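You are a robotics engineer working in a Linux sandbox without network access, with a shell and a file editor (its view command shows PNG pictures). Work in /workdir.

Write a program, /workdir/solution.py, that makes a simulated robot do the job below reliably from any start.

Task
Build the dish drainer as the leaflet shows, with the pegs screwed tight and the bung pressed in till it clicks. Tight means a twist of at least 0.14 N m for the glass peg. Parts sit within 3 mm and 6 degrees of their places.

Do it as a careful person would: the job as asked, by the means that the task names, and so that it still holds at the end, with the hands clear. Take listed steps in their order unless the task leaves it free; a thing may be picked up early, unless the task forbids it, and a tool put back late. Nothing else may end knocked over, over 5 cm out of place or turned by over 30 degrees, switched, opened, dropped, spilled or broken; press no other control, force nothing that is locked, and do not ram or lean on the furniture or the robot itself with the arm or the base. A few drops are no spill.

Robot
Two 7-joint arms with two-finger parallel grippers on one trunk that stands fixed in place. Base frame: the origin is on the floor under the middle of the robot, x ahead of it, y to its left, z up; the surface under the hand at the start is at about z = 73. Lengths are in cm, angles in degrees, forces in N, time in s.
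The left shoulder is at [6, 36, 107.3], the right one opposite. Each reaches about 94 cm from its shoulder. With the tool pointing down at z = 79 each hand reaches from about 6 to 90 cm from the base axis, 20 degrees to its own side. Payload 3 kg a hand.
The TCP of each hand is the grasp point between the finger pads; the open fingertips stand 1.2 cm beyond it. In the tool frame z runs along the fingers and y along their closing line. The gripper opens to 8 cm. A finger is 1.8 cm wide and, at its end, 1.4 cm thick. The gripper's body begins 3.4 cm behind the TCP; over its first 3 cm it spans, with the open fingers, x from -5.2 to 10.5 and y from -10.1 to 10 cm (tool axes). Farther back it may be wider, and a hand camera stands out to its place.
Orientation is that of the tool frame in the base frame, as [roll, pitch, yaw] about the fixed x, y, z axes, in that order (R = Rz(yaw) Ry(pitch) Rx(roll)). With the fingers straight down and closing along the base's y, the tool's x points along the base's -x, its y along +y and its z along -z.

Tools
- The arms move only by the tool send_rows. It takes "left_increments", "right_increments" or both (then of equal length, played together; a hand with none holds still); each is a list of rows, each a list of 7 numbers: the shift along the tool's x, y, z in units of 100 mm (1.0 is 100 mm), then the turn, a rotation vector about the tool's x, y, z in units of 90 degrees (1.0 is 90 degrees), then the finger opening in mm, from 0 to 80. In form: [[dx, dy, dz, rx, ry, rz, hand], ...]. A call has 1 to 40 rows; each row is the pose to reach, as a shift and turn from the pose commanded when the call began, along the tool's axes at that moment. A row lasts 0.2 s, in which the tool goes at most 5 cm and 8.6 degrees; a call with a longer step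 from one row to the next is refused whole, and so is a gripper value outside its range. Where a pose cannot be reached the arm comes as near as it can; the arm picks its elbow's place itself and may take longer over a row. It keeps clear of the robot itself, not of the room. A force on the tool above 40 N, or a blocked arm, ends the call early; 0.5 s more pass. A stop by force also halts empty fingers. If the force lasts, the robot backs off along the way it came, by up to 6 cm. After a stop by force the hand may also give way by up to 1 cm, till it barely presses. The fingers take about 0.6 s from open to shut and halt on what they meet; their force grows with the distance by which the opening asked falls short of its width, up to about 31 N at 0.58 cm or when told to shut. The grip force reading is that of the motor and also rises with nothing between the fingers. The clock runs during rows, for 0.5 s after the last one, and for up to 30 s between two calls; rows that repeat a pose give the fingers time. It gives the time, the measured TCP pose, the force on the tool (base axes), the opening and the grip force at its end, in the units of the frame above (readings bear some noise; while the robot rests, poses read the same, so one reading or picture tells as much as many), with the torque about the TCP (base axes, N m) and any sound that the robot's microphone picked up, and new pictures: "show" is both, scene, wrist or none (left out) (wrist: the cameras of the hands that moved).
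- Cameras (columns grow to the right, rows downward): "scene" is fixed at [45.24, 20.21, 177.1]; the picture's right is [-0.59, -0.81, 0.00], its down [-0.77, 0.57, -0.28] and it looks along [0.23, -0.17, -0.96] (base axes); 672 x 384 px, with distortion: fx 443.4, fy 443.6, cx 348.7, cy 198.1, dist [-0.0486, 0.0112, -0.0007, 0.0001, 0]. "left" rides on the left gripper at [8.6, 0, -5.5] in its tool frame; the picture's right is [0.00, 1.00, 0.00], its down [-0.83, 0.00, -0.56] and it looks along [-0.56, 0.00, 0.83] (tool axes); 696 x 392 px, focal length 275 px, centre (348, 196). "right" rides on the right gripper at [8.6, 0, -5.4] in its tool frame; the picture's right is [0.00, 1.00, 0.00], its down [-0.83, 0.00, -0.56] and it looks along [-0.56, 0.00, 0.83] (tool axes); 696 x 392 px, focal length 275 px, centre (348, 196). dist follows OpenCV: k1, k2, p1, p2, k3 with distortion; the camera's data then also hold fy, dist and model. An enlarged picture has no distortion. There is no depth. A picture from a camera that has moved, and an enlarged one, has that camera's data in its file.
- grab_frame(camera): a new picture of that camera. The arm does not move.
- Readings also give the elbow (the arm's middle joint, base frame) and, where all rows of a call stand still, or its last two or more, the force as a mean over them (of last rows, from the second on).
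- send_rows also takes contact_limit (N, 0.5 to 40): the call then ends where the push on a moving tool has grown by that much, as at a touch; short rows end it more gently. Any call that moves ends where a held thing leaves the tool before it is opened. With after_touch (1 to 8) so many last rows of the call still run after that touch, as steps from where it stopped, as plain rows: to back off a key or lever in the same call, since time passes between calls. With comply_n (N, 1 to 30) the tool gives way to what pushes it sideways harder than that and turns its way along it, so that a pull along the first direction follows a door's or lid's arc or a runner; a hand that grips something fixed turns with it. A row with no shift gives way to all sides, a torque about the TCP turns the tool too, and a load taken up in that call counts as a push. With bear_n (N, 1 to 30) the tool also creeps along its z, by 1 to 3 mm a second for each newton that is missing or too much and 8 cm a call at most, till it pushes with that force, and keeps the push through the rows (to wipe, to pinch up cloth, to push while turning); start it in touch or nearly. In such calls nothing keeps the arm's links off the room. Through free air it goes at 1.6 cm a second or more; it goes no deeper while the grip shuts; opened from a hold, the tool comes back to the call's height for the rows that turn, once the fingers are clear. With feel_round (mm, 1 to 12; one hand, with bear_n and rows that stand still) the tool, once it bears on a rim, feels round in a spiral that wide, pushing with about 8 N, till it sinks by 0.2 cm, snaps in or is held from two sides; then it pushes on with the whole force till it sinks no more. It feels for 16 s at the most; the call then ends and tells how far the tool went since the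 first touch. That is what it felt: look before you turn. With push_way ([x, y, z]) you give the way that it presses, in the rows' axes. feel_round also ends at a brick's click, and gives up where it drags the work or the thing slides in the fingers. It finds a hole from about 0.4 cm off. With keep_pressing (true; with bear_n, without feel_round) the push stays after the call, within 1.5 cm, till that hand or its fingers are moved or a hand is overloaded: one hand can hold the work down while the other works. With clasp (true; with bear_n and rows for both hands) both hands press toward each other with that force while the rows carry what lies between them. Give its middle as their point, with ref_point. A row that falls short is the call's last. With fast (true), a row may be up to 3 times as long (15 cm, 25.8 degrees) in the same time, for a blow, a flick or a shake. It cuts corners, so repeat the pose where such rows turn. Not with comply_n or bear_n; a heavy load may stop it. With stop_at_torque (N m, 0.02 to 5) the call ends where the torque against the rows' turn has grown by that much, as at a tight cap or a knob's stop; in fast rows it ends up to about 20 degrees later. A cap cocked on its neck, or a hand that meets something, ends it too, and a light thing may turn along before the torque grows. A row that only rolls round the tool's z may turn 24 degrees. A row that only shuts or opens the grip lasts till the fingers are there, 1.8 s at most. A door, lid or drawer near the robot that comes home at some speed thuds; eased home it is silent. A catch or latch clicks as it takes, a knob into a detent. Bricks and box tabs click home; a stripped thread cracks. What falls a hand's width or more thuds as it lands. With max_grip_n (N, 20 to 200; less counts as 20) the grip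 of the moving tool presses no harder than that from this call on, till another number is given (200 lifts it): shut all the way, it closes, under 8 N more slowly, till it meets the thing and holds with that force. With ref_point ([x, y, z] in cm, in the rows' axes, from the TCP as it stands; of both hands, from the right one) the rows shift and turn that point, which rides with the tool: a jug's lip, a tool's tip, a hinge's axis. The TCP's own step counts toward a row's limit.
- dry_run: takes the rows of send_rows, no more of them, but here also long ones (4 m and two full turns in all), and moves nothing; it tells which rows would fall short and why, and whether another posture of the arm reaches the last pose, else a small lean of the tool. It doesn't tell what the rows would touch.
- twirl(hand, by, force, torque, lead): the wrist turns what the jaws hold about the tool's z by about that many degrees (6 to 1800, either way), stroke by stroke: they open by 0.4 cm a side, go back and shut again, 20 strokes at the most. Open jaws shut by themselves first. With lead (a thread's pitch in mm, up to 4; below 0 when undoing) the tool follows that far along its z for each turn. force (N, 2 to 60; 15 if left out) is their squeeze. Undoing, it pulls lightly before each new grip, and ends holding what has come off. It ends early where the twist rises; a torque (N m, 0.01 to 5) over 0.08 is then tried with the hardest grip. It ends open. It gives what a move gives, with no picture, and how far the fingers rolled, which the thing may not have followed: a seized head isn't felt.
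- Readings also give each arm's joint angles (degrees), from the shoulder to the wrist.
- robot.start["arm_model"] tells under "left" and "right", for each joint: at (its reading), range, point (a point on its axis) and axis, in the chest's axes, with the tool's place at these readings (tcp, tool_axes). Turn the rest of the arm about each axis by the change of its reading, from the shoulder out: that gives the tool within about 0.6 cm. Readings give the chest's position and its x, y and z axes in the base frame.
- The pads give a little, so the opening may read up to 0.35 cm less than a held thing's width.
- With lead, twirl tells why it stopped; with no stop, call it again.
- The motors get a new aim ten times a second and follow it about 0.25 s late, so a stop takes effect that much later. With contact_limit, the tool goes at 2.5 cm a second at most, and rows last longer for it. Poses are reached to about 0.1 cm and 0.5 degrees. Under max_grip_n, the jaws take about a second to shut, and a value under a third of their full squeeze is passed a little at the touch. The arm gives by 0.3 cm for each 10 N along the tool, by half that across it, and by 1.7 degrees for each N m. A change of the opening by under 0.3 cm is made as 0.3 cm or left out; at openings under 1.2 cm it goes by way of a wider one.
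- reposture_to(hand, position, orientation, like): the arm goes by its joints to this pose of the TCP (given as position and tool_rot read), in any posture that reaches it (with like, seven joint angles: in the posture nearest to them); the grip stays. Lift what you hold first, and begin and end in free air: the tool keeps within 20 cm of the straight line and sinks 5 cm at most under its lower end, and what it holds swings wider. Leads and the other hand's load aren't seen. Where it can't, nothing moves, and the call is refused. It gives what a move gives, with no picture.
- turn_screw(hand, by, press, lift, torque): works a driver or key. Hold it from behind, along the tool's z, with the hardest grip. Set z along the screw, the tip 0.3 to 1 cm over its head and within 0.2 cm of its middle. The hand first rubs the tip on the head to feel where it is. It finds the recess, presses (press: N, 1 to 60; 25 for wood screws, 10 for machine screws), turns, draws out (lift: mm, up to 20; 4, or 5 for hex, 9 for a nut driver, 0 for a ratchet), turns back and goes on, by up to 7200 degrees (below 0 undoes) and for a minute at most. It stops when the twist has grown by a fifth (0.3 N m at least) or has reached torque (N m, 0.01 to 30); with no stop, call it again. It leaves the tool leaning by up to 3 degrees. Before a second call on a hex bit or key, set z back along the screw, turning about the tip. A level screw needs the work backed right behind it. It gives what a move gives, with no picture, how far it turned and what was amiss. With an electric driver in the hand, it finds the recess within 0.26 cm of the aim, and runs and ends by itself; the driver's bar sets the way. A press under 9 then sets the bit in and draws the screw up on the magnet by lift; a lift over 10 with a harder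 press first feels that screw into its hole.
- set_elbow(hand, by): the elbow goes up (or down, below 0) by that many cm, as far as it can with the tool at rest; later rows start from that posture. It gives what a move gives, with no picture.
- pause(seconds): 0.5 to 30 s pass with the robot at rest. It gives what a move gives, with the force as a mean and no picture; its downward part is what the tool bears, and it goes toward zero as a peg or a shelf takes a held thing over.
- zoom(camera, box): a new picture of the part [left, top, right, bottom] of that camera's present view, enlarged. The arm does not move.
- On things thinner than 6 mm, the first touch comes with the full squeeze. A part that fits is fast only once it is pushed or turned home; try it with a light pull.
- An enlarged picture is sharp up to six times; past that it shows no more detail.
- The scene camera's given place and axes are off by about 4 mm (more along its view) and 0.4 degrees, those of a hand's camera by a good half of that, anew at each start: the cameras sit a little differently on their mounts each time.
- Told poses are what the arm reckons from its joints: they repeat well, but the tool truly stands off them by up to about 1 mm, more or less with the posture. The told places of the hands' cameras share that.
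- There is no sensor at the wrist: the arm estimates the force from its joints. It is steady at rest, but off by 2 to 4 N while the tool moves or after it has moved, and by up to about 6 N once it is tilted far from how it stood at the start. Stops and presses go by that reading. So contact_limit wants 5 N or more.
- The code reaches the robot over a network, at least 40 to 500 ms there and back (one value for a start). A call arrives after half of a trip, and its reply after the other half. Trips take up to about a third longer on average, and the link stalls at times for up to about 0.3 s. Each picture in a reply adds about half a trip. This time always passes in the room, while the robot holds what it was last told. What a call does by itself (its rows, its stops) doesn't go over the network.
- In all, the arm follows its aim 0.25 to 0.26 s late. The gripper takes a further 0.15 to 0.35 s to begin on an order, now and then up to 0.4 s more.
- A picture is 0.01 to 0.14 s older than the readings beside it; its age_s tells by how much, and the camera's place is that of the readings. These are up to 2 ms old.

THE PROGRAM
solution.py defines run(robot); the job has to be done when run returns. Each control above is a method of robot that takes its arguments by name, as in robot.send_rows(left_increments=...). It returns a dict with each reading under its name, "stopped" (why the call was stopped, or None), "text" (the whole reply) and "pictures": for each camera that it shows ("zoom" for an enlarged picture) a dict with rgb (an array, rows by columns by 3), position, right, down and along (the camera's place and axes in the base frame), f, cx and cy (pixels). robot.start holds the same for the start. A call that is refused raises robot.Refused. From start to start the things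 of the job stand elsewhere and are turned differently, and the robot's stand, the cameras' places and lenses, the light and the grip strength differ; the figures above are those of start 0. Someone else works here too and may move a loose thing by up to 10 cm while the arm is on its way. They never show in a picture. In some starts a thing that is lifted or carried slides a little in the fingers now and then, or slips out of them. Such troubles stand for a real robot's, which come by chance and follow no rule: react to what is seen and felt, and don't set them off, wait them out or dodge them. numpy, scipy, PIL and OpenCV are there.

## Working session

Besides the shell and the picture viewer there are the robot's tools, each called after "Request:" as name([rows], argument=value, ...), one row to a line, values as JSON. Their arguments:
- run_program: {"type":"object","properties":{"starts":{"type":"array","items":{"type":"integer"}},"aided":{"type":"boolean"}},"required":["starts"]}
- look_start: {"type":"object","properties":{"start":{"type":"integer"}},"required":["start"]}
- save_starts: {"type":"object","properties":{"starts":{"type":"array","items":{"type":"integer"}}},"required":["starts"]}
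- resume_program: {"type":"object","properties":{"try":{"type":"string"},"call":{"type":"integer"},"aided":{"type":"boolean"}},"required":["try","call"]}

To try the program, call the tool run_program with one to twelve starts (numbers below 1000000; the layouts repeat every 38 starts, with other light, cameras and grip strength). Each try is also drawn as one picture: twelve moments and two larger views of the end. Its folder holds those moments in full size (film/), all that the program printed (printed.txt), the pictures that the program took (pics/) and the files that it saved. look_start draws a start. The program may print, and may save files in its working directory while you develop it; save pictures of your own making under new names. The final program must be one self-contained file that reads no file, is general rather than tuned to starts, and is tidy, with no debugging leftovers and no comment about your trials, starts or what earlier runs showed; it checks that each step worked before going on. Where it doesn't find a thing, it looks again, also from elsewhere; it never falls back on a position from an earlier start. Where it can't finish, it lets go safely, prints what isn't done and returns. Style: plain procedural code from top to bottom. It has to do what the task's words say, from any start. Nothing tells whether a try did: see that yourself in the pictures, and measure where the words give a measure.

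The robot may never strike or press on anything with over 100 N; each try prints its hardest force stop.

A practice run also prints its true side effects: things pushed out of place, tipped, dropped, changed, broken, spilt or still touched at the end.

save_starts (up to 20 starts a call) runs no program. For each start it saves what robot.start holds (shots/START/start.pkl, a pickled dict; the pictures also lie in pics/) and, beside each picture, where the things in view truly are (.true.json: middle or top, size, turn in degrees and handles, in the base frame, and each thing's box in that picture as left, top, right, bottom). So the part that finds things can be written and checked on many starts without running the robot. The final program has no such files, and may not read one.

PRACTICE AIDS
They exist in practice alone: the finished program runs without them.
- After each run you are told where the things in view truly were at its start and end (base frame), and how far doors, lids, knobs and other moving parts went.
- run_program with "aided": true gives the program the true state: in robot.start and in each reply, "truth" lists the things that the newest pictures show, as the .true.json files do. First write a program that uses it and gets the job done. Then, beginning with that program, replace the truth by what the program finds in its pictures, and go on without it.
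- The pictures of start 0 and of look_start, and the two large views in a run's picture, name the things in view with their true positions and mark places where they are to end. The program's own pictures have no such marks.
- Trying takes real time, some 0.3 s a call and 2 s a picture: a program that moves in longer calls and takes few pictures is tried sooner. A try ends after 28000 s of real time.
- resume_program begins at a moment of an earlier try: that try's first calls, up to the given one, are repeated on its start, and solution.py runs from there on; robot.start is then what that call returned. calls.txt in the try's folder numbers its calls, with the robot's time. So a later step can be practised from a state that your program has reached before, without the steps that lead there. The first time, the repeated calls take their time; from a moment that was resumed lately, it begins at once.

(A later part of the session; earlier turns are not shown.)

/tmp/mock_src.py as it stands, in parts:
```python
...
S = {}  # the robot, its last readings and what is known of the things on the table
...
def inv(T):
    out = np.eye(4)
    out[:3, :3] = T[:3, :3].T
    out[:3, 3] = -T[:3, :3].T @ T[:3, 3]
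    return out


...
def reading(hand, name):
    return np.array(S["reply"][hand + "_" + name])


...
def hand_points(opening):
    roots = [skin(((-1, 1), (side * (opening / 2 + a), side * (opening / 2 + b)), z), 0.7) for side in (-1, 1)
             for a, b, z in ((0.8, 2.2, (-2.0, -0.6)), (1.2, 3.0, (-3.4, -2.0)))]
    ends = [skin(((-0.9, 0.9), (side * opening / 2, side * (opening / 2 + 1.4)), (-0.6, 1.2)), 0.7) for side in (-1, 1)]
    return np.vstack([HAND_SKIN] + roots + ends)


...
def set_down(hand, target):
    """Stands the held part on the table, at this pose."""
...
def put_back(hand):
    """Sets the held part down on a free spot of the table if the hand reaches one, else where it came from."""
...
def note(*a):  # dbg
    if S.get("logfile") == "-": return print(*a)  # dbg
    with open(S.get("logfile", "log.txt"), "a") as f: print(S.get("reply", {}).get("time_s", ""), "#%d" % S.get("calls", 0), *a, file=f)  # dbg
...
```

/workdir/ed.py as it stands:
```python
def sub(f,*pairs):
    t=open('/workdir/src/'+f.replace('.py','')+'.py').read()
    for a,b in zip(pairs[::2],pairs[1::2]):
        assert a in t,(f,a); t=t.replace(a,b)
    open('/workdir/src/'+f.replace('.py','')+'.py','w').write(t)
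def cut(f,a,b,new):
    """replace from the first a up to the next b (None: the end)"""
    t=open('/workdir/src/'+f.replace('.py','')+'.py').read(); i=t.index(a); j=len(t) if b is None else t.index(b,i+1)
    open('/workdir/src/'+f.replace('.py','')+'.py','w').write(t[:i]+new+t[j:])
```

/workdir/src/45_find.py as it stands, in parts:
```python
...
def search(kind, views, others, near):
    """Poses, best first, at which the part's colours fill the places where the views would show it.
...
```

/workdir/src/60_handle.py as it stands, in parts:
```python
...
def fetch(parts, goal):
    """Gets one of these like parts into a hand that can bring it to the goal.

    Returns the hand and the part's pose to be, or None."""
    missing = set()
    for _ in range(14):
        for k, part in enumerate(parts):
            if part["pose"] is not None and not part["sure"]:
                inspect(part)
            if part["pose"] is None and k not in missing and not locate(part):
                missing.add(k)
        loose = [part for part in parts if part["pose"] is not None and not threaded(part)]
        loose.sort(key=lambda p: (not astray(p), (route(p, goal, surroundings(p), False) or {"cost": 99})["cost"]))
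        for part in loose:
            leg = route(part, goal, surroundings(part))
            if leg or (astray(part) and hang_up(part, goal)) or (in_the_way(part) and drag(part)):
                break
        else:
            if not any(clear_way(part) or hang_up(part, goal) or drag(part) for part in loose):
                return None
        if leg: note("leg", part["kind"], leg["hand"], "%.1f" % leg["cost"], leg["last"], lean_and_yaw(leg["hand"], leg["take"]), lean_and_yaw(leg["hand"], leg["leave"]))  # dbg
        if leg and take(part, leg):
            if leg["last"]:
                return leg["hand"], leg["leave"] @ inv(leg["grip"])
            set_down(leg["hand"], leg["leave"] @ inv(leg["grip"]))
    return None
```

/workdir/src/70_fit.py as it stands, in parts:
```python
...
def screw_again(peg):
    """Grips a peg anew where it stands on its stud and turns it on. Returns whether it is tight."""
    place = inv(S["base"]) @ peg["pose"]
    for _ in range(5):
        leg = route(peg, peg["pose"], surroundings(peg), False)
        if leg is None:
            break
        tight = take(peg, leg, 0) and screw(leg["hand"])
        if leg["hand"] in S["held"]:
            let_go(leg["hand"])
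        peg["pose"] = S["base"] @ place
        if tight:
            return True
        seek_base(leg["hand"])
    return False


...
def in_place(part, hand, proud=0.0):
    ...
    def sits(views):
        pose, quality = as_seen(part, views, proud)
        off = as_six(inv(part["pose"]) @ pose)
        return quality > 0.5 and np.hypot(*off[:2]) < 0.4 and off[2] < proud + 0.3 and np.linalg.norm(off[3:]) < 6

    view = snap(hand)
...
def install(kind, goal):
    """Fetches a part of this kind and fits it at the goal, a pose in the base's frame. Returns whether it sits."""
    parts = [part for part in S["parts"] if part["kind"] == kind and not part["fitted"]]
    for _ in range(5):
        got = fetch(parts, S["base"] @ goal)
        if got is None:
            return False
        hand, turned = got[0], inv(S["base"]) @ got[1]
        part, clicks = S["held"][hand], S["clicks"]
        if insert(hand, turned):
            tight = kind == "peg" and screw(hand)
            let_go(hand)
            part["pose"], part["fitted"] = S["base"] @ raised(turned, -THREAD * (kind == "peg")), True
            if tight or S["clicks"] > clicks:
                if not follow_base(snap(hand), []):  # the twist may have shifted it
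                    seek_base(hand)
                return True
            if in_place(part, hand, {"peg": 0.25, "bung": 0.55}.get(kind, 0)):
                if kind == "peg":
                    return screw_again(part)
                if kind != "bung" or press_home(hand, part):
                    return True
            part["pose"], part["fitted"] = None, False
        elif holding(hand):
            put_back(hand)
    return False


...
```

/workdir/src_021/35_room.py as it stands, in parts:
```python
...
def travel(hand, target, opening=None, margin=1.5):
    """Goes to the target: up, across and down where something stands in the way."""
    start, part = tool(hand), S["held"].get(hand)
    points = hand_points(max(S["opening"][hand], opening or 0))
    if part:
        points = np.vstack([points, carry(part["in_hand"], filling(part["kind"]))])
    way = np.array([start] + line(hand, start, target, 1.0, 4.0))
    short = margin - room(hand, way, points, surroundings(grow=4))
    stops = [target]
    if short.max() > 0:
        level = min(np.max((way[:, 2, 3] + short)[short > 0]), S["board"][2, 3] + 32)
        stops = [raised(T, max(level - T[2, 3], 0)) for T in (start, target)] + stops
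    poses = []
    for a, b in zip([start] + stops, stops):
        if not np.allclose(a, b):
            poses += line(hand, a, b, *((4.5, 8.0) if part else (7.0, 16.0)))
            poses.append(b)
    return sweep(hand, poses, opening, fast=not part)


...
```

```bash
cd /workdir && cat src/45_find.py
```

```text
# ---------------------------------------------------------------- finding the parts

def specks(kind, count=70):
    """Points spread through the part, many of them near its ends, in groups of one material that each must show."""
    chance = np.random.default_rng(0)
    pieces = KIT[kind]["pieces"]
    sizes = np.array([np.linalg.norm(np.ptp(corners, axis=0)) for corners, _ in pieces])
    groups = {}
    for (corners, material), size in zip(pieces, sizes):
        n = int(round(count * size / sizes.sum()))
        a, b = corners[chance.integers(len(corners), size=(2, n))]
        points = a + chance.beta(0.4, 0.4, (n, 1)) * (b - a)
        if kind == "rail":  # or a pose that bridges two rails would seem as good
            points[n // 3:, 0] = np.linspace(-10, 10, n - n // 3)
        points += (corners.mean(0) - points) * np.minimum(0.2 / np.ptp(corners, axis=0), 0.5)
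        if kind == "hoop":
            a, b = corners.reshape(2, -1, 3).mean(1)
            points = a + (np.arange(n)[:, None] + 0.5) / n * (b - a)
        limb = int(corners[:, 0].mean() / 5)
        groups.setdefault((material, limb), []).append(points - middle_of(kind))
    return [(np.vstack(points), material) for (material, _), points in groups.items()]


def evidence(view, material, others):
    """For each pixel, from -1 to 1, whether it speaks against or for the material; nan where it can't tell."""
    hidden = hidden_mask(view) > 0
    if material == "pale":  # it shows against the board, not against the table or the base
        like, against = mask_of(view, "white"), 1
        board, base = carry(S["board"], BOARD * (0.97, 0.99, 0)), carry(S["base"], BASE["pieces"][0][0])
        hidden |= (like > 0.3) & (paint(view, [board]) <= paint(view, [base], 2))
    else:
        like = mask_of(view, material)
        against = 0.15 + 0.85 * np.maximum(mask_of(view, "board"), mask_of(view, "white"))
    like = np.clip(1.5 * like, 0, 1)
    image = (like - against * (1 - like)) * (1 - paint(view, others, 1))
    return np.where(hidden, np.nan, image).astype(np.float32)


def poses_of(rest, x):
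    """Poses from rows of: the middle's place, a lean about x and y, a yaw."""
    T = np.tile(np.eye(4), (len(x), 1, 1))
    lean = Rotation.from_rotvec(x[:, 3:6] * (1, 1, 0), degrees=True)
    T[:, :3, :3] = (lean * Rotation.from_rotvec(x[:, 3:6] * (0, 0, 1), degrees=True)).as_matrix() @ rest[:3, :3]
    T[:, :3, 3] = x[:, :3]
    return T


def agreement(groups, T, views, images, stands=True):
    """How well the pictures bear out each of the poses T, from -1 to 1."""
    shares = []
    for points, material in groups:
        world = points @ T[:, :3, :3].transpose(0, 2, 1) + T[:, None, :3, 3]
        values = np.hstack([sample(image[material], np.clip(project(view, world), -9, 999), np.nan)
                            for view, image in zip(views, images)])
        if stands:
            values[np.hstack([behind_stand(view, world) for view in views])] = np.nan
        seen = np.isfinite(values).sum(1)
        weight = np.maximum(seen + 0.25 * (values.shape[1] - seen), len(points) * min(len(views), 1.5))
        shares.append(np.nansum(values, 1) / weight)
    return (np.mean(shares, 0) + np.min(shares, 0)) / 2


def widened(image, pixels):
    """The evidence spread out, so that a guess which is off by some pixels still finds support."""
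    kernel = cv2.getStructuringElement(cv2.MORPH_ELLIPSE, (2 * pixels + 1,) * 2)
    spread = cv2.dilate(cv2.GaussianBlur(np.nan_to_num(image), (0, 0), pixels / 4), kernel)
    return cv2.GaussianBlur(spread, (0, 0), pixels / 2) + 0 * image


def on_table(points):
    """Whether these points lie low over the table, and not on the leaflet."""
    x, y, z = carry(inv(S["board"]), points).T
    return (np.abs(y) < TABLE[:, 1].max()) & ((x < 19) | (np.abs(y) > 22)) & (z < 12)


def varied(x):
    """The rows of poses without those that are much like an earlier one."""
    return x[np.sort(np.unique(np.round(x[:, [0, 1, 2, 5]] / (1.5, 1.5, 1.5, 20)), axis=0, return_index=True)[1])]


def search(kind, views, others, near):
    """Poses, best first, at which the part's colours fill the places where the views would show it.

    They lie within near[2] of the point near[:2]."""
    chance = np.random.default_rng(len(others))
    groups, ground, found = specks(kind), relief([]), []
    images = [{m: evidence(view, m, others) for m in {m for _, m in groups}} for view in views]
    scales = [view["f"] / np.linalg.norm(eye(view)[:3, 3] - (*near[:2], S["board"][2, 3])) for view in views]
    blurred = [{m: widened(e, int(0.4 * scale) + 1) for m, e in image.items()} for image, scale in zip(images, scales)]
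    for rest in KIT[kind]["rests"]:
        height = carry(resting(kind, rest, 0, 0, 0), middle_of(kind))[2]

        def merit(x, maps):
            gap = x[:, 2] - height - level_at(ground, x)
            return (agreement(groups, poses_of(rest, x), views, maps, maps is images and kind in SLOTS)
                    - 0.003 * np.hypot(x[:, 3], x[:, 4]) - 0.03 * np.abs(gap) - np.maximum(-gap - 1, 0))

        def improve(x, maps, steps):
            for size in steps:
                moves = chance.normal(size=(len(x), 24, 6)) * size * np.array([0.6, 0.6, 0.4, 4, 4, 8])
                moves *= chance.random(moves.shape) < 0.6
                moves[:, 0] = 0
                tried = x[:, None] + moves
                x = tried[np.arange(len(x)), merit(tried.reshape(-1, 6), maps).reshape(len(x), -1).argmax(1)]
            return x[np.argsort(-merit(x, maps))]

        guesses = [np.zeros((0, 6))]
        for (view, image), (points, material) in itertools.product(zip(views, images), groups):
            pixels = np.argwhere(np.nan_to_num(image[material]) > 0.6)[:, ::-1]
            if len(pixels) > 5:
                x = np.zeros((20000, 6))
                x[:, 5] = chance.uniform(-180, 180, len(x))
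                x[::3, 5] = heading(S["board"][:3, 0]) + 90 * np.round(x[::3, 5] / 90)
                propped = np.arange(len(x)) % 2
                x[:, 3:5] = propped[:, None] * chance.normal(0, 12, (len(x), 2))
                above = height + propped * chance.uniform(0, 3, len(x))
                arm = np.einsum("nij,nj->ni", poses_of(rest, x)[:, :3, :3], chance.choice(points, len(x)))
                pixels = chance.choice(pixels, len(x))
                for _ in range(2):
                    x[:, :3] = on_level(view, pixels, (level_at(ground, x) + above + arm[:, 2])[:, None]) - arm
                guesses.append(x)
        x = np.vstack(guesses)
        x = x[on_table(x[:, :3]) & (np.linalg.norm(x[:, :2] - near[:2], axis=1) < near[2])]
        if len(x):
            x = chance.permutation(x)[:20000]
            x = improve(varied(x[np.argsort(-merit(x, blurred))])[:100], blurred, (1.5, 1.2, 1, 1, 0.7, 0.5))
            x = varied(x)[:24]
            for slot in SLOTS.get(kind, []) if rest is UPRIGHT else []:
                guess = as_six(S["board"] @ slot @ shift(*middle_of(kind)))
                if np.linalg.norm(guess[:2] - near[:2]) < near[2]:
                    x = np.vstack([x, guess])
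            x = improve(x, images, 0.8 ** np.arange(12))
            chosen = []
            for value, pose in zip(merit(x, images), poses_of(rest, x) @ shift(*-middle_of(kind))):
                if len(chosen) < 3 and all(apart(kind, pose, taken) > 0.8 for _, taken in chosen):
                    chosen.append((value, pose))
            found += chosen
    return sorted(found, key=lambda pair: -pair[0])


def twins_of(kind):
    return np.array([turn("z", 360 * k / KIT[kind]["twins"]) for k in range(KIT[kind]["twins"])])


def apart(kind, A, B):
    """How far, at the most, a point of the part lies from its like, between two poses."""
    corners = corners_of(kind)
    if KIT[kind]["twins"] > 2:
        corners = corners * (0, 0, 1)
    return min(np.linalg.norm(carry(A, corners) - carry(B @ twin, corners), axis=1).max()
               for twin in twins_of(kind)[:2])


def levelled(kind, pose):
    """The nearest pose, with the same middle, in which the part would rest on a level top."""
    up = pose[2, :3]
    if KIT[kind]["twins"] > 2 and abs(up[2]) < 0.7:
        up = unit(up * (1, 1, 0))
    else:
        up = np.sign(up) * (np.abs(up) == np.abs(up).max())
    up, middle = pose[:3, :3] @ up, carry(pose, middle_of(kind))
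    return shift(*middle) @ turn(unit(np.cross(up, UP)), angle(up, UP)) @ shift(*-middle) @ pose


def refit(kind, pose, views, play=0.6, others=()):
    """Fits a part that stands or lies somewhere: level, unless a tilt suits the views clearly better."""
    pivot = shift(*carry(pose, middle_of(kind)))
    level = levelled(kind, pose)
    for _ in range(2):
        gap = headroom(relief([]), carry(level, corners_of(kind)))
        down = abs(gap) < 0.4 and (kind, round(level[2, 2])) != ("hoop", 1)
        spread = (1, 1, 0.2 * (not down), 0, 0, 10)
        level, quality = fit(KIT[kind], raised(level, -gap * down), views, spread, play, pivot, others)
        if down:
            break
    if quality < 0.9:
        tilted, better = fit(KIT[kind], pose, views, (1, 1, 0.3, 6, 6, 10), play, pivot, others)
        if better > quality + 0.1:
            return tilted, better
    return level, quality


def hollow_seen(poses, views):
    """From -1 to 1, whether the holder is dark within its open end and bright on its closed one."""
    votes = []
    for (pose, view), (z, way) in itertools.product(zip(poses, views), ((8.95, 1), (0, -1))):
        end = carry(pose, block(np.linspace(-3.4, 3.4, 12), np.linspace(-2.1, 2.1, 8), (z,)))
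        pixels = project(view, end)
        levels = sample(view["rgb"], pixels)[sample(hidden_mask(view), pixels, 1) == 0, 1] / S["white"][view["hand"]][1]
        if way * unit(eye(view)[:3, 3] - end.mean(0)) @ pose[:3, 2] > 0.3 and len(levels) > 40:
            votes.append(way * np.clip((0.31 - np.percentile(levels, 15)) / 0.1, -1, 1))
    return sum(votes) / max(len(votes), 1)


def marks_seen(kind, poses, views):
    """From -1 to 1, whether each view shows the holes that it would with the part at its pose."""
    if kind == "holder":
        return hollow_seen(poses, views)
    shape = {"pieces": [], "rims": KIT[kind].get("rims", ())}
    found = []
    for pose, view in zip(poses, views):
        near = max(1.5, 0.08 * view["f"] / np.linalg.norm(eye(view)[:3, 3] - pose[:3, 3]))
        pairs = match(view, outline(view, shape, pose, hidden_mask(view)), pose, round(2 * near))
        found += list(np.abs(misses(view, pairs, pose)) < near)
    return (2 * sum(found) - len(found)) / max(len(found), 30 * len(views))


def find(kind, views, known, near):
    """The pose of one more part of this kind in the views, or None."""
    hiding = [piece for part in known if kind != "hoop" for piece in pieces_of(part)]
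    colours = {material for _, material in KIT[kind]["pieces"]}
    alike = [piece for part in known if KIT[part["kind"]]["pieces"][0][1] in colours for piece in pieces_of(part)]
    ground, judged = relief([]), [(0.9, 0, None)]

    def judge(value, guess):
        pose, quality = refit(kind, guess, views, 0.6, hiding)
        # views from different sides disagree a little about the place, so each is also fitted by itself
        poses, shares = zip(*[fit(KIT[kind], pose, [view], (0.02, 0.02, 0.02, 0, 0, 0), 0.25, None, hiding)
                              for view in views])
        quality = max(quality, np.mean(shares))
        gap = headroom(ground, carry(pose, corners_of(kind)))
        total = value + quality + 0.5 * marks_seen(kind, poses, views) - 0.3 * min(abs(gap), 1)
        note("   guess", kind, "%.2f %.2f %.2f" % (value, quality, total), carry(pose, middle_of(kind)), pose[:3, 2]) if S.get("verbose") else 0  # dbg
        centre = carry(pose, middle_of(kind))
        if quality > 0.35 and on_table(centre) and all(np.linalg.norm(centre_of(p) - centre) > 1 for p in known):
            judged.append((total, value, pose))

    guesses = search(kind, views, alike, near)
    for value, guess in guesses:
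        if value > max(0.25, guesses[0][0] - 0.2):
            judge(value, guess)
    _, value, best = max(judged, key=lambda entry: entry[0])
    if kind == "rail" and best is not None:  # its four long sides differ only in their holes
        for roll in (90, 180, 270):
            judge(value, best @ shift(0, 0, 1) @ turn("x", roll) @ shift(0, 0, -1))
        _, _, best = max(judged, key=lambda entry: entry[0])
    note("find", kind, "%.2f" % max(e[0] for e in judged), *((carry(best, middle_of(kind)), best[:3, 2], "yaw %.1f" % heading(best[:3, 0])) if best is not None else ()))  # dbg
    return best


def look_around(target, distance, span, hand=None):
    """Views of a place, `span` to each side, from up to three directions."""
    hand = hand or min(HANDS, key=lambda h: np.linalg.norm(target - S["shoulder"][h]))
    heights, views = surroundings(grow=4), []
    for yaws in ((-80, -55, -30), (0,), (80, 55, 30)):
        for yaw, lean, farther in itertools.product(yaws, (0, 15, 30), (0, 7, 14)):
            T = viewpoint(hand, target, distance + farther, yaw, lean)
            if strain(hand, T) < 3 and room(hand, T[None], hand_points(8), heights)[0] > 1.5:
                bring_in(hand, T, 8.0)
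                views.append(look(hand, target + block((-span, span), (-span, span), (0,))))
                break
    return views


def survey(hand, place):
    """Looks over a part of the table and notes the parts whose places aren't known."""
    target = carry(S["board"], place)
    views = look_around(target, 38, 30, hand)
    for kind in KIT:
        for part in S["parts"]:
            if views and part["kind"] == kind and part["pose"] is None:
                part["pose"] = find(kind, views, standing(), (target[0], target[1], 30))
                if part["pose"] is None:
                    break
                part["seen"], part["sure"] = centre_of(part), False


def inspect(part):
    """Looks closely, from several sides, where the part was last seen. Returns whether it is there."""
    part["pose"], target = None, part["seen"]
    size = np.linalg.norm(np.ptp(corners_of(part["kind"]), axis=0)) / 2
    views = look_around(target, 20 + size / 2, size + 3)
    if views:
        part["pose"] = find(part["kind"], views, standing(), (target[0], target[1], size + 4))
    if part["pose"] is not None:
        part["seen"], part["sure"] = centre_of(part), True
    return part["pose"] is not None


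def locate(part):
    """Looks for a part, first round its last place and then all over the table."""
    places = [(x, y, 0) for x in (0, -24) for y in (-30, 0, 30)] + [(20, -40, 0), (20, 40, 0)]
    if part["seen"] is not None:
        last = carry(inv(S["board"]), part["seen"]) * (1, 1, 0)
        places = [last] + sorted(places, key=lambda place: np.linalg.norm(place - last))
    for place in places:
        part["pose"] = None
        survey(None, place)
        if part["pose"] is not None and inspect(part):
            return True
    return False
```

```bash
cd /workdir && python3 - <<'E'
from ed import *
sub('35_room','''    points = hand_points(max(S["opening"][hand], opening or 0))
''','''    gaps = [S["opening"][hand]] if opening is None else set(np.linspace(S["opening"][hand], opening, 3))
    points = np.vstack([hand_points(gap) for gap in gaps])
''')
sub('70_fit','''        return quality > 0.5 and np.hypot(*off[:2]) < 0.4 and off[2] < proud + 0.3 and np.linalg.norm(off[3:]) < 6
''','''        return (quality > (0.4 if part["kind"] == "bung" else 0.5) and off[2] < proud + max(proud, 0.3)
                and np.hypot(*off[:2]) < 0.4 and np.linalg.norm(off[3:]) < 6)
''','{"peg": 0.25, "bung": 0.55}','{"peg": 0.25, "bung": 0.6}','''    for _ in range(5):
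        got = fetch''','''    for _ in range(8):
        got = fetch''')
sub('60_handle','''            if leg["last"]:
                return leg["hand"], leg["leave"] @ inv(leg["grip"])
            set_down(leg["hand"], leg["leave"] @ inv(leg["grip"]))
    return None''','''            if not leg["last"]:
                set_down(leg["hand"], leg["leave"] @ inv(leg["grip"]))
            elif reading(leg["hand"], "width") > part["width"] + 0.08:  # it sits askew between the pads
                note("ASKEW", part["kind"])  # dbg
                put_back(leg["hand"])
            else:
                return leg["hand"], leg["leave"] @ inv(leg["grip"])
    return None''')
E
python3 - <<'E'
import glob,re,collections
W=collections.defaultdict(list)
for f in sorted(glob.glob('/workdir/runs/01[69]_*/log.txt')+glob.glob('/workdir/runs/02[13]_*/log.txt')):
    L=open(f).read().split('\n')
    for i,l in enumerate(L):
        m=re.search(r'#\d+ take (\w+) (\w+) q',l)
        if m:
            rows=[x for x in L[i+1:i+7] if re.search(r'#\d+ +[lr] \d',x)]
            if len(rows)>=4 and 'contact=8' in rows[1]:
                W[m[1]].append(float(re.search(r' w ([\d.]+)',rows[3])[1]))
for k,v in W.items(): print(k, sorted(collections.Counter(v).items())[-14:])
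E
cat build.py; cat efull.py; cat mock.py | head -60
```

```text
rail [(0.0, 1), (1.97, 2), (2.13, 1), (2.14, 5), (2.15, 3), (2.16, 16), (2.17, 23), (2.18, 50), (2.19, 28), (2.2, 10), (3.59, 1), (3.6, 1), (3.61, 1)]
peg [(0.0, 1), (1.7, 1), (1.71, 3), (1.72, 5), (1.73, 16), (1.74, 28), (1.75, 38), (1.76, 58), (1.77, 89), (1.78, 23), (1.79, 12)]
hoop [(0.0, 4), (0.44, 21), (0.45, 28), (0.46, 90), (0.47, 36), (0.48, 33), (0.49, 22), (0.5, 4), (0.51, 2)]
bung [(2.16, 13), (2.17, 15), (2.18, 12), (2.19, 10), (2.2, 3), (2.21, 1), (2.24, 1), (2.26, 1), (2.27, 1), (2.38, 1), (2.51, 1), (2.53, 1), (2.55, 1), (3.6, 1)]
holder [(5.54, 1), (5.55, 1), (5.56, 12), (5.57, 16), (5.58, 21), (5.59, 12), (7.21, 2)]
divider [(4.76, 1), (4.77, 3), (4.78, 13), (4.79, 17), (4.8, 12)]
import glob,sys
def source(final=False):
    t=''.join(open(f).read() for f in sorted(glob.glob('/workdir/src/*.py')))
    if final: t=''.join(l for l in t.splitlines(True) if not l.rstrip().endswith('# dbg')).rstrip()+'\n'
    if final:
        import re
        t=re.sub(r'\n+(# -{20,})',r'\n\n\n\1',t)
    return t
if __name__=='__main__':
    a=sys.argv[1:]; t=source('final' in a)
    for f in a:
        if f.endswith('.py'): t+='\n'+open(f).read()
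    compile(t,'solution.py','exec'); open('/workdir/solution.py','w').write(t)
_run=run
def run(robot):
    try: _run(robot)
    except Exception:
        note(traceback.format_exc()); print(traceback.format_exc()[-200:])
"""smoke test of the control flow: python3 mock.py START [extra.py]; vision is stubbed by the truth"""
import sys,os,build,json,pickle,time
s=int(sys.argv[1]); G={}
src=build.source()+('\n'+open(sys.argv[2]).read() if len(sys.argv)>2 else '')
open('/tmp/mock_src.py','w').write(src)
exec(compile(src,'/tmp/mock_src.py','exec'),G); globals().update(G)
import t13
t13.scene(s); TRUE=[dict(p) for p in t13.S['parts']]; B=t13.S['base'].copy()
if os.environ.get('FALL'):
    H=[p for p in TRUE if p['kind']=='hoop']; D=[p for p in TRUE if p['kind']=='divider'][0]
    H[0]['pose']=B@resting('hoop',turn('z',30)@turn('x',90),-19,26,-1); D['pose']=B@resting('divider',turn('z',70)@turn('x',90),-2.5,28,0)
start=pickle.load(open(f'/workdir/shots/{s}/start.pkl','rb'))
os.makedirs('/tmp/mock',exist_ok=True); os.chdir('/tmp/mock'); open('log.txt','w')
class Robot:
    class Refused(Exception): pass
    def __init__(s):
        s.start=start; s.r=dict(start); s.t=0; s.T={}; s.w={h:8. for h in HANDS}; s.held={}; s.mount={}
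        for h in HANDS:
            T=shift(*start[h+'_position']); T[:3,:3]=Rotation.from_euler('xyz',start[h+'_tool_rot'],degrees=True).as_matrix(); s.T[h]=T
            s.mount[h]=inv(T)@camera_pose(start['pictures'][h])
    def reply(s,stopped=None,**k):
        r=dict(s.r,time_s=round(s.t,1),stopped=stopped,text=s.__dict__.pop('text',''),**k)
        for h in HANDS:
            r[h+'_position']=list(s.T[h][:3,3]); r[h+'_tool_rot']=list(Rotation.from_matrix(s.T[h][:3,:3]).as_euler('xyz',degrees=True)); r[h+'_width']=s.w[h]
        return r
    def send_rows(s,left_increments=None,right_increments=None,**o):
        stopped=None
        for h,rows in (('left',left_increments),('right',right_increments)):
            if not rows: continue
            json.dumps([rows,o]); assert 1<=len(rows)<=40; A=s.T[h]; k=3 if o.get('fast') else 1
            for row in rows:
                T=A@nudge(np.array(row[:6])*(10,10,10,90,90,90)); d=as_six(inv(s.T[h])@T)
                assert np.linalg.norm(d[:3])<=5*k and (np.linalg.norm(d[3:])<=8.6*k or (abs(d[5])<=24 and np.hypot(d[3],d[4])<.01)),('step',d)
                assert 0<=row[6]<=80
                s.T[h]=T; s.t+=.2
                if not np.isfinite(G['strain'](h,T)) and 'base' in G['S']: G['note']('MOCK: strained',h,T[:3,3])
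            w=rows[-1][6]/10
            if h in s.held:
                p,I,pw=s.held[h]; p['pose']=s.T[h]@I
                if w>pw:
                    del s.held[h]
                    if p['kind']=='hoop' and abs(p['pose'][2,2])<.5:
                        p['pose']=shift(*carry(p['pose'],(0,0,8.23)))@turn('z',heading(p['pose'][:3,0]))@shift(0,0,-8.23); G['note']('MOCK hang',p['pose'][:3,3])
                    if p['kind']=='bung': p['pose']=levelled('bung',p['pose'])
                else: w=pw
            elif w<.1:
                for p in TRUE:
                    q=carry(inv(s.T[h])@p['pose'],np.vstack([filling(p['kind'])]*1)); q=q[(abs(q[:,0])<1.3)&(abs(q[:,2]-.3)<1.2)&(abs(q[:,1])<s.w[h]/2)]
                    if len(q):
                        pw=min((x[2] for x in HOLDS[p['kind']]),key=lambda x:abs(x-2*abs(q[:,1]).max()-.05)); s.held[h]=(p,inv(s.T[h])@p['pose'],pw); w=pw; break
            s.w[h]=w
        s.t+=.7
        if o.get('contact_limit')==27: s.text='heard: snap'
        if 'stop_at_torque' in o: stopped='torque'
        return s.reply(stopped)
    def zoom(s,camera,box):
        assert all(isinstance(b,int) for b in box) and 0<=box[0]<box[2]<=696 and 0<=box[1]<box[3]<=392,box
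        C=s.T[camera]@s.mount[camera]; k=696/(box[2]-box[0]); s.t+=.3
        return s.reply(pictures={'zoom':{'rgb':np.full((392,696,3),120,np.uint8),'position':C[:3,3],'right':C[:3,0],'down':C[:3,1],'along':C[:3,2],'f':275*k,'cx':(348-box[0])*k,'cy':(196-box[1])*k}})
    def twirl(s,**k): s.t+=50; s.w[k['hand']]=2.6; s.held.pop(k['hand'],0); return s.reply('torque asked')
```

```bash
cd /workdir && (timeout 500 python3 mock.py 18 efull.py > /tmp/m1.txt 2>&1; tail -3 /tmp/m1.txt; grep -c . /tmp/mock/log.txt; grep "STEP\|Traceback\|MOCK" /tmp/mock/log.txt | tail -20)
```

```text
The dish drainer is built.
sim 645 s, calls 324, cpu 39 s strained rows: 0
502
62.5 #53 STEP 0 rail
108.9 #85 STEP 1 rail
178.1 #100 STEP 2 peg
247.0 #114 STEP 3 peg
315.2 #129 STEP 4 peg
384.1 #143 STEP 5 peg
413.1 #164 STEP 6 hoop
438.7 #183 STEP 7 hoop
463.7 #202 STEP 8 hoop
488.3 #220 STEP 9 hoop
512.7 #238 STEP 10 hoop
575.2 #281 STEP 11 bung
606.9 #301 STEP 12 holder
636.9 #318 STEP 13 divider
```

```bash
cd /workdir && cat src/20_vision.py src/40_look.py
```

```text
# ---------------------------------------------------------------- pictures

# hue of each material against white, as log red/green and log blue/green, and the spread of each
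HUES = {"wood": (0.32, -0.50, 0.20, 0.20), "mint": (-0.30, -0.18, 0.10, 0.10), "green": (-0.42, -0.28, 0.17, 0.15),
        "orange": (0.75, -0.80, 0.24, 0.50), "board": (-0.14, 0.10, 0.07, 0.07), "white": (0.0, 0.0, 0.08, 0.08)}


def camera_pose(picture):
    T = shift(*picture["position"])
    T[:3, :3] = Rotation.from_matrix(np.c_[picture["right"], picture["down"], picture["along"]]).as_matrix()
    return T


def make_view(hand, picture, width):
    """A picture together with the tool pose and finger opening at which it was taken."""
    return {"hand": hand, "rgb": picture["rgb"].astype(np.float32), "f": picture["f"], "width": width,
            "centre": np.array([picture["cx"], picture["cy"]]) - 0.5,
            "tool": camera_pose(picture) @ inv(S["told_mount"][hand])}


def eye(view):
    return view["tool"] @ S["mount"][view["hand"]]


def project(view, points, camera=None):
    q = carry(inv(eye(view) if camera is None else camera), points)
    return view["centre"] + view["f"] * q[..., :2] / np.maximum(q[..., 2:], 0.5)


def on_level(view, pixels, z):
    """Where the rays through these pixels meet the level z."""
    camera = eye(view)
    flat = (np.asarray(pixels, float) - view["centre"]) / view["f"]
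    rays = np.concatenate([flat, np.ones_like(flat[..., :1])], -1) @ camera[:3, :3].T
    return camera[:3, 3] + rays * (z - camera[2, 3]) / np.minimum(rays[..., 2:], -1e-3)


def white_level(rgb):
    """The colour of the table top, the largest bright area above the fingers."""
    pixels = rgb[:260].reshape(-1, 3).astype(float) + 2
    return np.median(pixels[pixels.sum(1) > np.percentile(pixels.sum(1), 75)], axis=0)


def likeness(hand, rgb, material):
    """How much these colours look like the material, from 0 to 1."""
    c = (rgb + 2) / S["white"][hand]
    level = c[..., 1]
    red, blue = np.log(c[..., 0] / level), np.log(c[..., 2] / level)
    if material == "dark":
        return np.clip((0.45 - c.max(-1)) / 0.15, 0, 1) * np.exp(-(np.hypot(red, blue) / 0.25) ** 4)
    a, b, spread_a, spread_b = HUES[material]
    if material == "green":  # it pales where it is brightly lit
        a, b = (hue * (1.25 - np.minimum(level, 0.8)) for hue in (a, b))
    like = np.exp(-0.7 * np.hypot((red - a) / spread_a, (blue - b) / spread_b) ** 4)
    if material == "white":
        like = like * np.clip((level - 0.3) / 0.15, 0, 1)
    return like


def mask_of(view, material):
    if material not in view:
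        rgb = cv2.GaussianBlur(view["rgb"], (0, 0), 0.8)
        view[material] = likeness(view["hand"], rgb, material)
        if material == "dark":  # a rod is darker than what lies on both sides of it, a shadow is not
            around = cv2.morphologyEx(rgb.sum(2), cv2.MORPH_CLOSE, np.ones((int(view["f"] / 40) * 2 + 1,) * 2))
            view[material] *= np.clip((0.8 - rgb.sum(2) / (around + 1)) / 0.2, 0, 1)
    return view[material]


def hull_of(view, corners):
    pixels = project(view, corners).astype(np.float32)
    order = cv2.convexHull(pixels, returnPoints=False).ravel()
    return pixels[order], order


def paint(view, pieces, grow=0):
    """The pixels that these convex pieces cover."""
    canvas = np.zeros(view["rgb"].shape[:2], np.uint8)
    for corners in pieces:
        if carry(inv(eye(view)), corners)[:, 2].max() > 1:
            cv2.fillConvexPoly(canvas, np.round(hull_of(view, corners)[0] * 4).astype(np.int32), 1, shift=2)
    return cv2.dilate(canvas, np.ones((2 * grow + 1,) * 2, np.uint8)) if grow else canvas


def sample(image, pixels, fill=0):
    pixels = np.asarray(pixels, np.float32)
    out = cv2.remap(image, pixels.reshape(len(pixels), -1, 2), None, cv2.INTER_LINEAR,
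                    borderMode=cv2.BORDER_CONSTANT, borderValue=fill)
    return out.reshape(pixels.shape[:-1] + image.shape[2:])


def finger_pieces(width):
    """Pads, finger ends and finger roots, in the tool's frame."""
    pieces = []
    for side in (-1, 1):
        def slab(y0, y1, z):
            return block((-0.9, 0.9), (side * (width / 2 + y0), side * (width / 2 + y1)), (z,))
        pieces += [np.vstack([slab(0.05, 1.4, 1.2), slab(0.05, 1.4, -0.6)]),
                   np.vstack([slab(0.8, 1.5, -0.6), slab(1.5, 3.0, -3.4)])]
    return pieces


def hidden_mask(view, others=(), grow=4):
    fingers = [carry(view["tool"], piece) for piece in finger_pieces(view["width"])]
    return paint(view, fingers + list(others), grow)


def behind_stand(view, points):
    """Whether the line of sight to each point meets one of the stands on the board."""
    camera = np.float32(carry(inv(S["board"]), eye(view)[:3, 3]))
    rays = np.moveaxis(np.float32(carry(inv(S["board"]), points)) - camera, -1, 0) + 1e-9
    hidden = False
    for stand in STANDS:
        a, b = ([side / ray for side, ray in zip(corner - camera, rays)] for corner in np.float32(stand[[0, -1]]))
        hidden |= np.minimum(a, b).max(0) < np.minimum(np.maximum(a, b).min(0), 1)
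    return hidden


# ---------------------------------------------------------------- fitting shapes to edges

def walk(view, T, starts, ends, inside, gap=7.0):
    """Points about `gap` pixels apart along segments, with their normals away from the pixel `inside`."""
    a, b = project(view, carry(T, starts)), project(view, carry(T, ends))
    length = np.minimum(np.linalg.norm(b - a, axis=1), 3000) + 1e-9
    reached = np.r_[0, np.cumsum(length)]
    at = np.arange(gap / 2, reached[-1], gap)
    k = np.searchsorted(reached, at) - 1
    share = ((at - reached[k]) / length[k])[:, None]
    depth_a, depth_b = (np.maximum(carry(inv(eye(view)) @ T, p[k])[:, 2:], 0.5) for p in (starts, ends))
    share = share * depth_a / (share * depth_a + (1 - share) * depth_b)
    normals = unit((b - a)[k] @ np.array([[0, 1], [-1, 0]]))
    normals *= np.sign(np.sum(normals * (a[k] - inside), axis=1))[:, None]
    return starts[k] + share * (ends[k] - starts[k]), normals


def outline(view, shape, T, hidden):
    """The shape's visible outline and the rims of its holes: (points, normals, material) in groups."""
    groups = []
    pieces = [carry(T, corners) for corners, _ in shape["pieces"]]
    distances = [np.linalg.norm(piece.mean(0) - eye(view)[:3, 3]) for piece in pieces]
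    for i, (corners, material) in enumerate(shape["pieces"]):
        if material is None:
            continue
        hull, order = hull_of(view, pieces[i])
        points, normals = walk(view, T, corners[order], corners[np.roll(order, -1)], hull.mean(0))
        if len(points):
            covered = paint(view, [pieces[j] for j, (_, its) in enumerate(shape["pieces"])
                                   if j != i and (its == material or distances[j] < distances[i])])
            keep = sample(covered, project(view, carry(T, points)) + 2.5 * normals) == 0
            groups.append((points[keep], normals[keep], material))
    for rim, way, material in shape.get("rims", ()):
        if unit(eye(view)[:3, 3] - carry(T, rim.mean(0))) @ T[:3, :3] @ way > 0.3:
            middle = project(view, carry(T, rim.mean(0)))
            groups.append(walk(view, T, rim, np.roll(rim, -1, 0), middle, 4.0) + (material,))
    visible = []
    for points, normals, material in groups:
        if len(points):
            world = carry(T, points)
            pixels = project(view, world)
            keep = (sample(hidden, pixels, 1) == 0) & (carry(inv(eye(view)), world)[:, 2] > 2)
            keep &= np.all((pixels > 5) & (pixels < np.array(hidden.shape[::-1]) - 6), axis=1)
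            keep &= ~behind_stand(view, world)
            if material == "white":  # it shows against the board, not against the table
                behind = carry(inv(S["board"]), on_level(view, pixels + 4 * normals, S["board"][2, 3]))
                keep &= np.all((behind > BOARD.min(0))[:, :2] & (behind < BOARD.max(0))[:, :2], axis=1)
            if keep.any():
                visible.append((points[keep], normals[keep], material))
    return visible


def find_edges(view, pixels, normals, material, reach):
    """Offsets along the normals to the edge that has the material on its inner side; nan where there is none."""
    steps = np.arange(-reach - 3, reach + 3.01, 0.5)
    across = normals @ np.array([[0, 1], [-1, 0]])
    grid = (pixels[:, None, None] + steps[:, None, None] * normals[:, None, None]
            + np.array([-1.5, 0, 1.5])[:, None] * across[:, None, None])
    colours = sample(view["rgb"], np.clip(grid, 0, np.array(view["rgb"].shape[1::-1]) - 1)).mean(2)
    inner, outer = colours[:, :-12], colours[:, 12:]
    rise = np.sum((colours[:, 8:-4] - colours[:, 4:-8]) * unit(outer - inner), -1)
    brighter = np.log((outer.sum(-1) + 9) / (inner.sum(-1) + 9))
    if material == "hole":
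        gate = np.clip(brighter / 0.15, 0, 1)
    elif material == "dark":
        gate = np.clip(brighter / 0.15, 0, 1) * likeness(view["hand"], inner, "dark")
    elif material == "white":
        gate = np.clip(-brighter / 0.15, 0, 1) * likeness(view["hand"], inner, "white")
    elif material == "crease":
        gate = 1.0
    elif material == "pale":
        gate = likeness(view["hand"], inner, "white")
    else:
        gate = likeness(view["hand"], inner, material) * (1 - 0.8 * likeness(view["hand"], outer, material))
    strength = rise * gate / S["white"][view["hand"]][1]
    rows = np.arange(len(pixels))
    best = np.argmax(strength * np.exp(-0.5 * (steps[6:-6] / reach) ** 2), axis=1)
    found = strength[rows, best] > 0.03
    for _ in range(3):
        best = np.clip(best, 1, rise.shape[1] - 2)
        best = best - 1 + np.argmax([rise[rows, best - 1], rise[rows, best], rise[rows, best + 1]], axis=0)
    found &= (best > 0) & (best < rise.shape[1] - 1)
    best = np.clip(best, 1, rise.shape[1] - 2)
    low, peak, high = rise[rows, best - 1], rise[rows, best], rise[rows, best + 1]
    vertex = np.clip(0.5 * (high - low) / np.maximum(2 * peak - low - high, 1e-6), -1, 1)
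    return np.where(found, steps[6:-6][best] + 0.5 * vertex, np.nan)


def match(view, groups, T, reach):
    """Pairs outline points with edges: (points, normals, the edges' places along the normals)."""
    points, normals, places = [np.zeros((0, 3))], [np.zeros((0, 2))], [np.zeros(0)]
    for p, n, material in groups:
        pixels = project(view, carry(T, p))
        points.append(p)
        normals.append(n)
        places.append(np.sum(pixels * n, 1) + find_edges(view, pixels, n, material, reach))
    return np.vstack(points), np.vstack(normals), np.concatenate(places)


def misses(view, pairs, T, camera=None):
    points, normals, places = pairs
    return np.sum(project(view, carry(T, points), camera) * normals, 1) - places


def solve(errors, x, spread, scale):
    """Robust least squares on pixel errors, with x drawn toward zero by its spread."""
    for _ in range(3):
        r = errors(x)
        seen = np.isfinite(r)
        J = np.stack([(errors(x + 1e-3 * e) - r)[seen] / 1e-3 for e in np.eye(len(x))], 1)
        weights = 1 / (1 + (r[seen] / scale) ** 2) ** 2
        x = x - np.linalg.solve(J.T * weights @ J + np.diag(spread ** -2.0),
                                J.T @ (weights * r[seen]) + x / spread ** 2)
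    return x


def fit(shape, T, views, spread, play=0.5, pivot=None, others=()):
    """Moves the pose T, by about `play` at most, till the shape's edges lie on those in the views.

    `spread` is how far it may shift along and turn about the axes of `pivot`. Returns the pose and the
    share of the outline that found its edge."""
    pivot = shift(*T[:3, 3]) if pivot is None else pivot
    spread = np.maximum(spread, 1e-4)
    hidden = [hidden_mask(view, others) for view in views]

    def posed(x):
        return pivot @ nudge(x) @ inv(pivot) @ T

    def errors(x):
        return np.concatenate([misses(view, p, posed(x)) for view, p in zip(views, pairs)])

    x = np.zeros(6)
    scale = np.mean([view["f"] / np.linalg.norm(eye(view)[:3, 3] - pivot[:3, 3]) for view in views])
    for share in (1.0, 1.0, 0.5, 0.25, 0.0, 0.0):
        reach = round(max(3, max(share * play, 0.08) * scale))
        pairs = [match(view, outline(view, shape, posed(x), mask), posed(x), reach)
                 for view, mask in zip(views, hidden)]
        x = solve(errors, x, spread, 0.5 * reach)
    last = errors(x)
    for view, p in zip(views, pairs): draw(view, p, posed(x))  # dbg
    return posed(x), np.sum(np.abs(last) < max(1.2, 0.065 * scale)) / max(len(last), 15)




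# ---------------------------------------------------------------- looking

def snap(hand, box=(0, 0, 696, 392)):
    picture = S["robot"].zoom(camera=hand, box=[int(round(b)) for b in box])["pictures"]["zoom"]
    view = make_view(hand, picture, float(reading(hand, "width")))
    keep(view)  # dbg
    return view


def look(hand, points, most=4.0):
    """A picture that is enlarged, by `most` at the most, to show these points."""
    size = np.array([696, 392])
    whole = {"hand": hand, "tool": tool(hand), "f": S["focal"][hand], "centre": size / 2}
    pixels = np.clip(project(whole, points), 0, size)
    low, high = pixels.min(0), pixels.max(0)
    half = size / 2 * np.clip(np.max((high - low + 30) / size), 1 / most, 1)
    middle = np.clip((low + high) / 2, half, size - half)
    return snap(hand, np.r_[middle - half, middle + half])


def viewpoint(hand, target, distance, yaw=0, lean=0):
    """The tool pose at which the camera has the target in the middle of its picture."""
    T = facing((0, 0, 0), yaw, lean)
    return shift(*(target - carry(T @ S["mount"][hand], (0, 0, distance)))) @ T


def find_base(view):
    """The base's pose, or None: where a white rim of its size has the blue-grey board all round it."""
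    chance = np.random.default_rng(0)
    hidden = hidden_mask(view) > 0
    board, white = mask_of(view, "board"), mask_of(view, "white")
    contrast = np.where(hidden, 0, board - white).astype(np.float32)
    along = np.linspace(0, 1, 8)[:, None, None]
    corners = block((-1, 1), (-1, 1), (1,))[[0, 1, 3, 2]]
    ring = (corners + along * (np.roll(corners, 1, 0) - corners)).reshape(-1, 3)
    points = np.vstack([ring * (10.7, 17.2, 1.2), ring * (8.7, 15.2, 1.2), ring * (4, 10, 1.2)])
    weights = np.repeat([1, -0.7, -0.3], len(ring)) / len(ring)
    x = np.zeros((1, 6))
    for scale in 0.5 ** np.arange(6):
        x = np.repeat(x, 6000 // len(x), 0)
        x[:, [0, 1, 5]] += chance.uniform(-1, 1, (len(x), 3)) * scale * np.array([14, 14, 25])
        T = S["base"] @ poses_of(UPRIGHT, x)
        pixels = np.clip(project(view, points @ T[:, :3, :3].transpose(0, 2, 1) + T[:, None, :3, 3]), -9, 999)
        x = x[np.argsort(-sample(contrast, pixels) @ weights)[:20]]
    if not S["mapped"]:
        S["board"] = S["base"] @ nudge(x[0])
    T, quality = fit(BASE, S["base"] @ nudge(x[0]), [view], [2, 2, 0.5, 0, 0, 3], 1.2)
    note("find base q%.2f" % quality, as_six(T))  # dbg
    return T if quality > 0.5 else None


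def pad_edges(view):
    """The edges of the black finger pads, whose places are known: (points, normals, material) in groups."""
    groups = []
    for side in (-1, 1):
        def at(x, y, z):
            return np.array([[x, side * (view["width"] / 2 + y), z]])
        for start, end, inside in ((at(0.865, 0.94, -0.3), at(0.865, 0.94, 0.7), at(0.865, 0.5, 0)),
                                   (at(-0.7, 0.8, -0.577), at(0.7, 0.8, -0.577), at(0, 0.5, -0.577)),
                                   (at(0.865, 0.35, 0.964), at(0.865, 0.85, 0.964), at(0.865, 0.5, 0)),
                                   (at(-0.852, 0.35, -0.556), at(-0.852, 0.75, -0.556), at(0, 0.5, -0.577))):
            points, normals = walk(view, view["tool"], start, end, project(view, carry(view["tool"], inside[0])), 5)
            pixels = project(view, carry(view["tool"], points))
            keep = np.all((pixels > 5) & (pixels < np.array(view["rgb"].shape[1::-1]) - 6), axis=1)
            if keep.any():
                groups.append((points[keep], normals[keep], "dark"))
    return groups


def rough_shift(hand, pad_views):
    """The shift of the camera from its told place at which the pads' edges are darker inside than outside."""
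    S["mount"][hand] = S["told_mount"][hand]
    shifts = block(*[np.linspace(-most, most, 31) for most in (0.9, 0.9, 1.5)])
    score = -2 * np.sum(shifts ** 2, 1)
    for view in pad_views:
        level = np.log(cv2.GaussianBlur(view["rgb"].sum(2), (0, 0), 2) + 9)
        for points, normals, _ in pad_edges(view):
            pixels = project(view, carry(inv(S["mount"][hand]), points[::3]) - shifts[:, None], np.eye(4))
            inner, outer = (sample(level, pixels + way * normals[::3], np.nan) for way in (-6, 6))
            score += np.nansum(np.clip((outer - inner) / 0.3, -0.5, 1), 1)
    return shifts[np.argmax(score)]


def calibrate(hand, base_views, pad_views):
    """Finds where the hand's camera truly sits, and the base's pose, from the base's outline and the pads."""
    told, guess = S["told_mount"][hand], S["base"]
    spread = np.r_[[0.5] * 3, [0.4] * 3, 1, 1, 1, 0.03, 0.03, 2, [0.04] * 6 * len(base_views)]
    x = np.r_[rough_shift(hand, pad_views), np.zeros(len(spread) - 3)]

    def base_in(k, x):
        wobble = base_views[k]["tool"] @ nudge(x[12 + 6 * k:18 + 6 * k]) @ inv(base_views[k]["tool"])
        return wobble @ guess @ nudge(x[6:12])

    def errors(x):
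        mount = told @ nudge(x[:6])
        return np.concatenate(
            [misses(v, p, base_in(k, x), v["tool"] @ mount) for k, (v, p) in enumerate(zip(base_views, on_base))]
            + [0.5 * misses(v, p, v["tool"], v["tool"] @ mount) for v, p in zip(pad_views, on_pads)])

    for reach in (20, 16, 10, 6, 4, 4, 3, 3):
        S["mount"][hand] = told @ nudge(x[:6])
        on_base = [match(v, outline(v, BASE, base_in(k, x), hidden_mask(v)), base_in(k, x), reach)
                   for k, v in enumerate(base_views)]
        on_pads = [match(v, pad_edges(v), v["tool"], min(reach + 1, 10)) for v in pad_views]
        x = solve(errors, x, spread, 0.4 * reach)
    S["mount"][hand] = told @ nudge(x[:6])
    note("calibrated", hand, x[:6], "base", as_six(guess @ nudge(x[6:12])), np.mean(np.abs(errors(x)) < 1))  # dbg
    return guess @ nudge(x[6:12]), np.mean(np.abs(errors(x)) < 1)


def learn_camera(hand):
    side = side_of(hand)
    base_views, pad_views = [], []
    for yaw, lean, offset, distance in ((25, 8, 8, 25), (0, 0, 4, 27), (-35, -5, 6, 27)):
        target = carry(S["base"], (0, side * offset, BOSS_TOP))
        bring_in(hand, viewpoint(hand, target, distance, side * yaw, lean), 8.0)
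        base_views.append(snap(hand, (80, 45, 616, 347)))
        if yaw == 0:
            pad_views += [snap(hand, (150, 235, 330, 345)), snap(hand, (366, 235, 546, 345))]
    grip(hand, 4.0)
    pad_views.append(snap(hand, (218, 220, 478, 366)))
    return calibrate(hand, base_views, pad_views)


def wake(robot):
    """Takes in the start's readings."""
    S.update(robot=robot, reply=robot.start, opening={}, shoulder={}, told_mount={},
             mount={}, white={}, focal={}, held={}, parts=[], grips={}, clicks=0, mapped=False)
    chest = np.array(robot.start["chest axes"]).T
    for hand in HANDS:
        picture = robot.start["pictures"][hand]
        S["opening"][hand] = 8.0
        S["shoulder"][hand] = robot.start["chest position"] + chest @ robot.start["arm_model"][hand]["point"][0]
        S["mount"][hand] = S["told_mount"][hand] = inv(tool(hand)) @ camera_pose(picture)
        S["white"][hand], S["focal"][hand] = white_level(picture["rgb"]), picture["f"]
```

```bash
cd /workdir && python3 build.py efull.py
```

```text
(no output)
```

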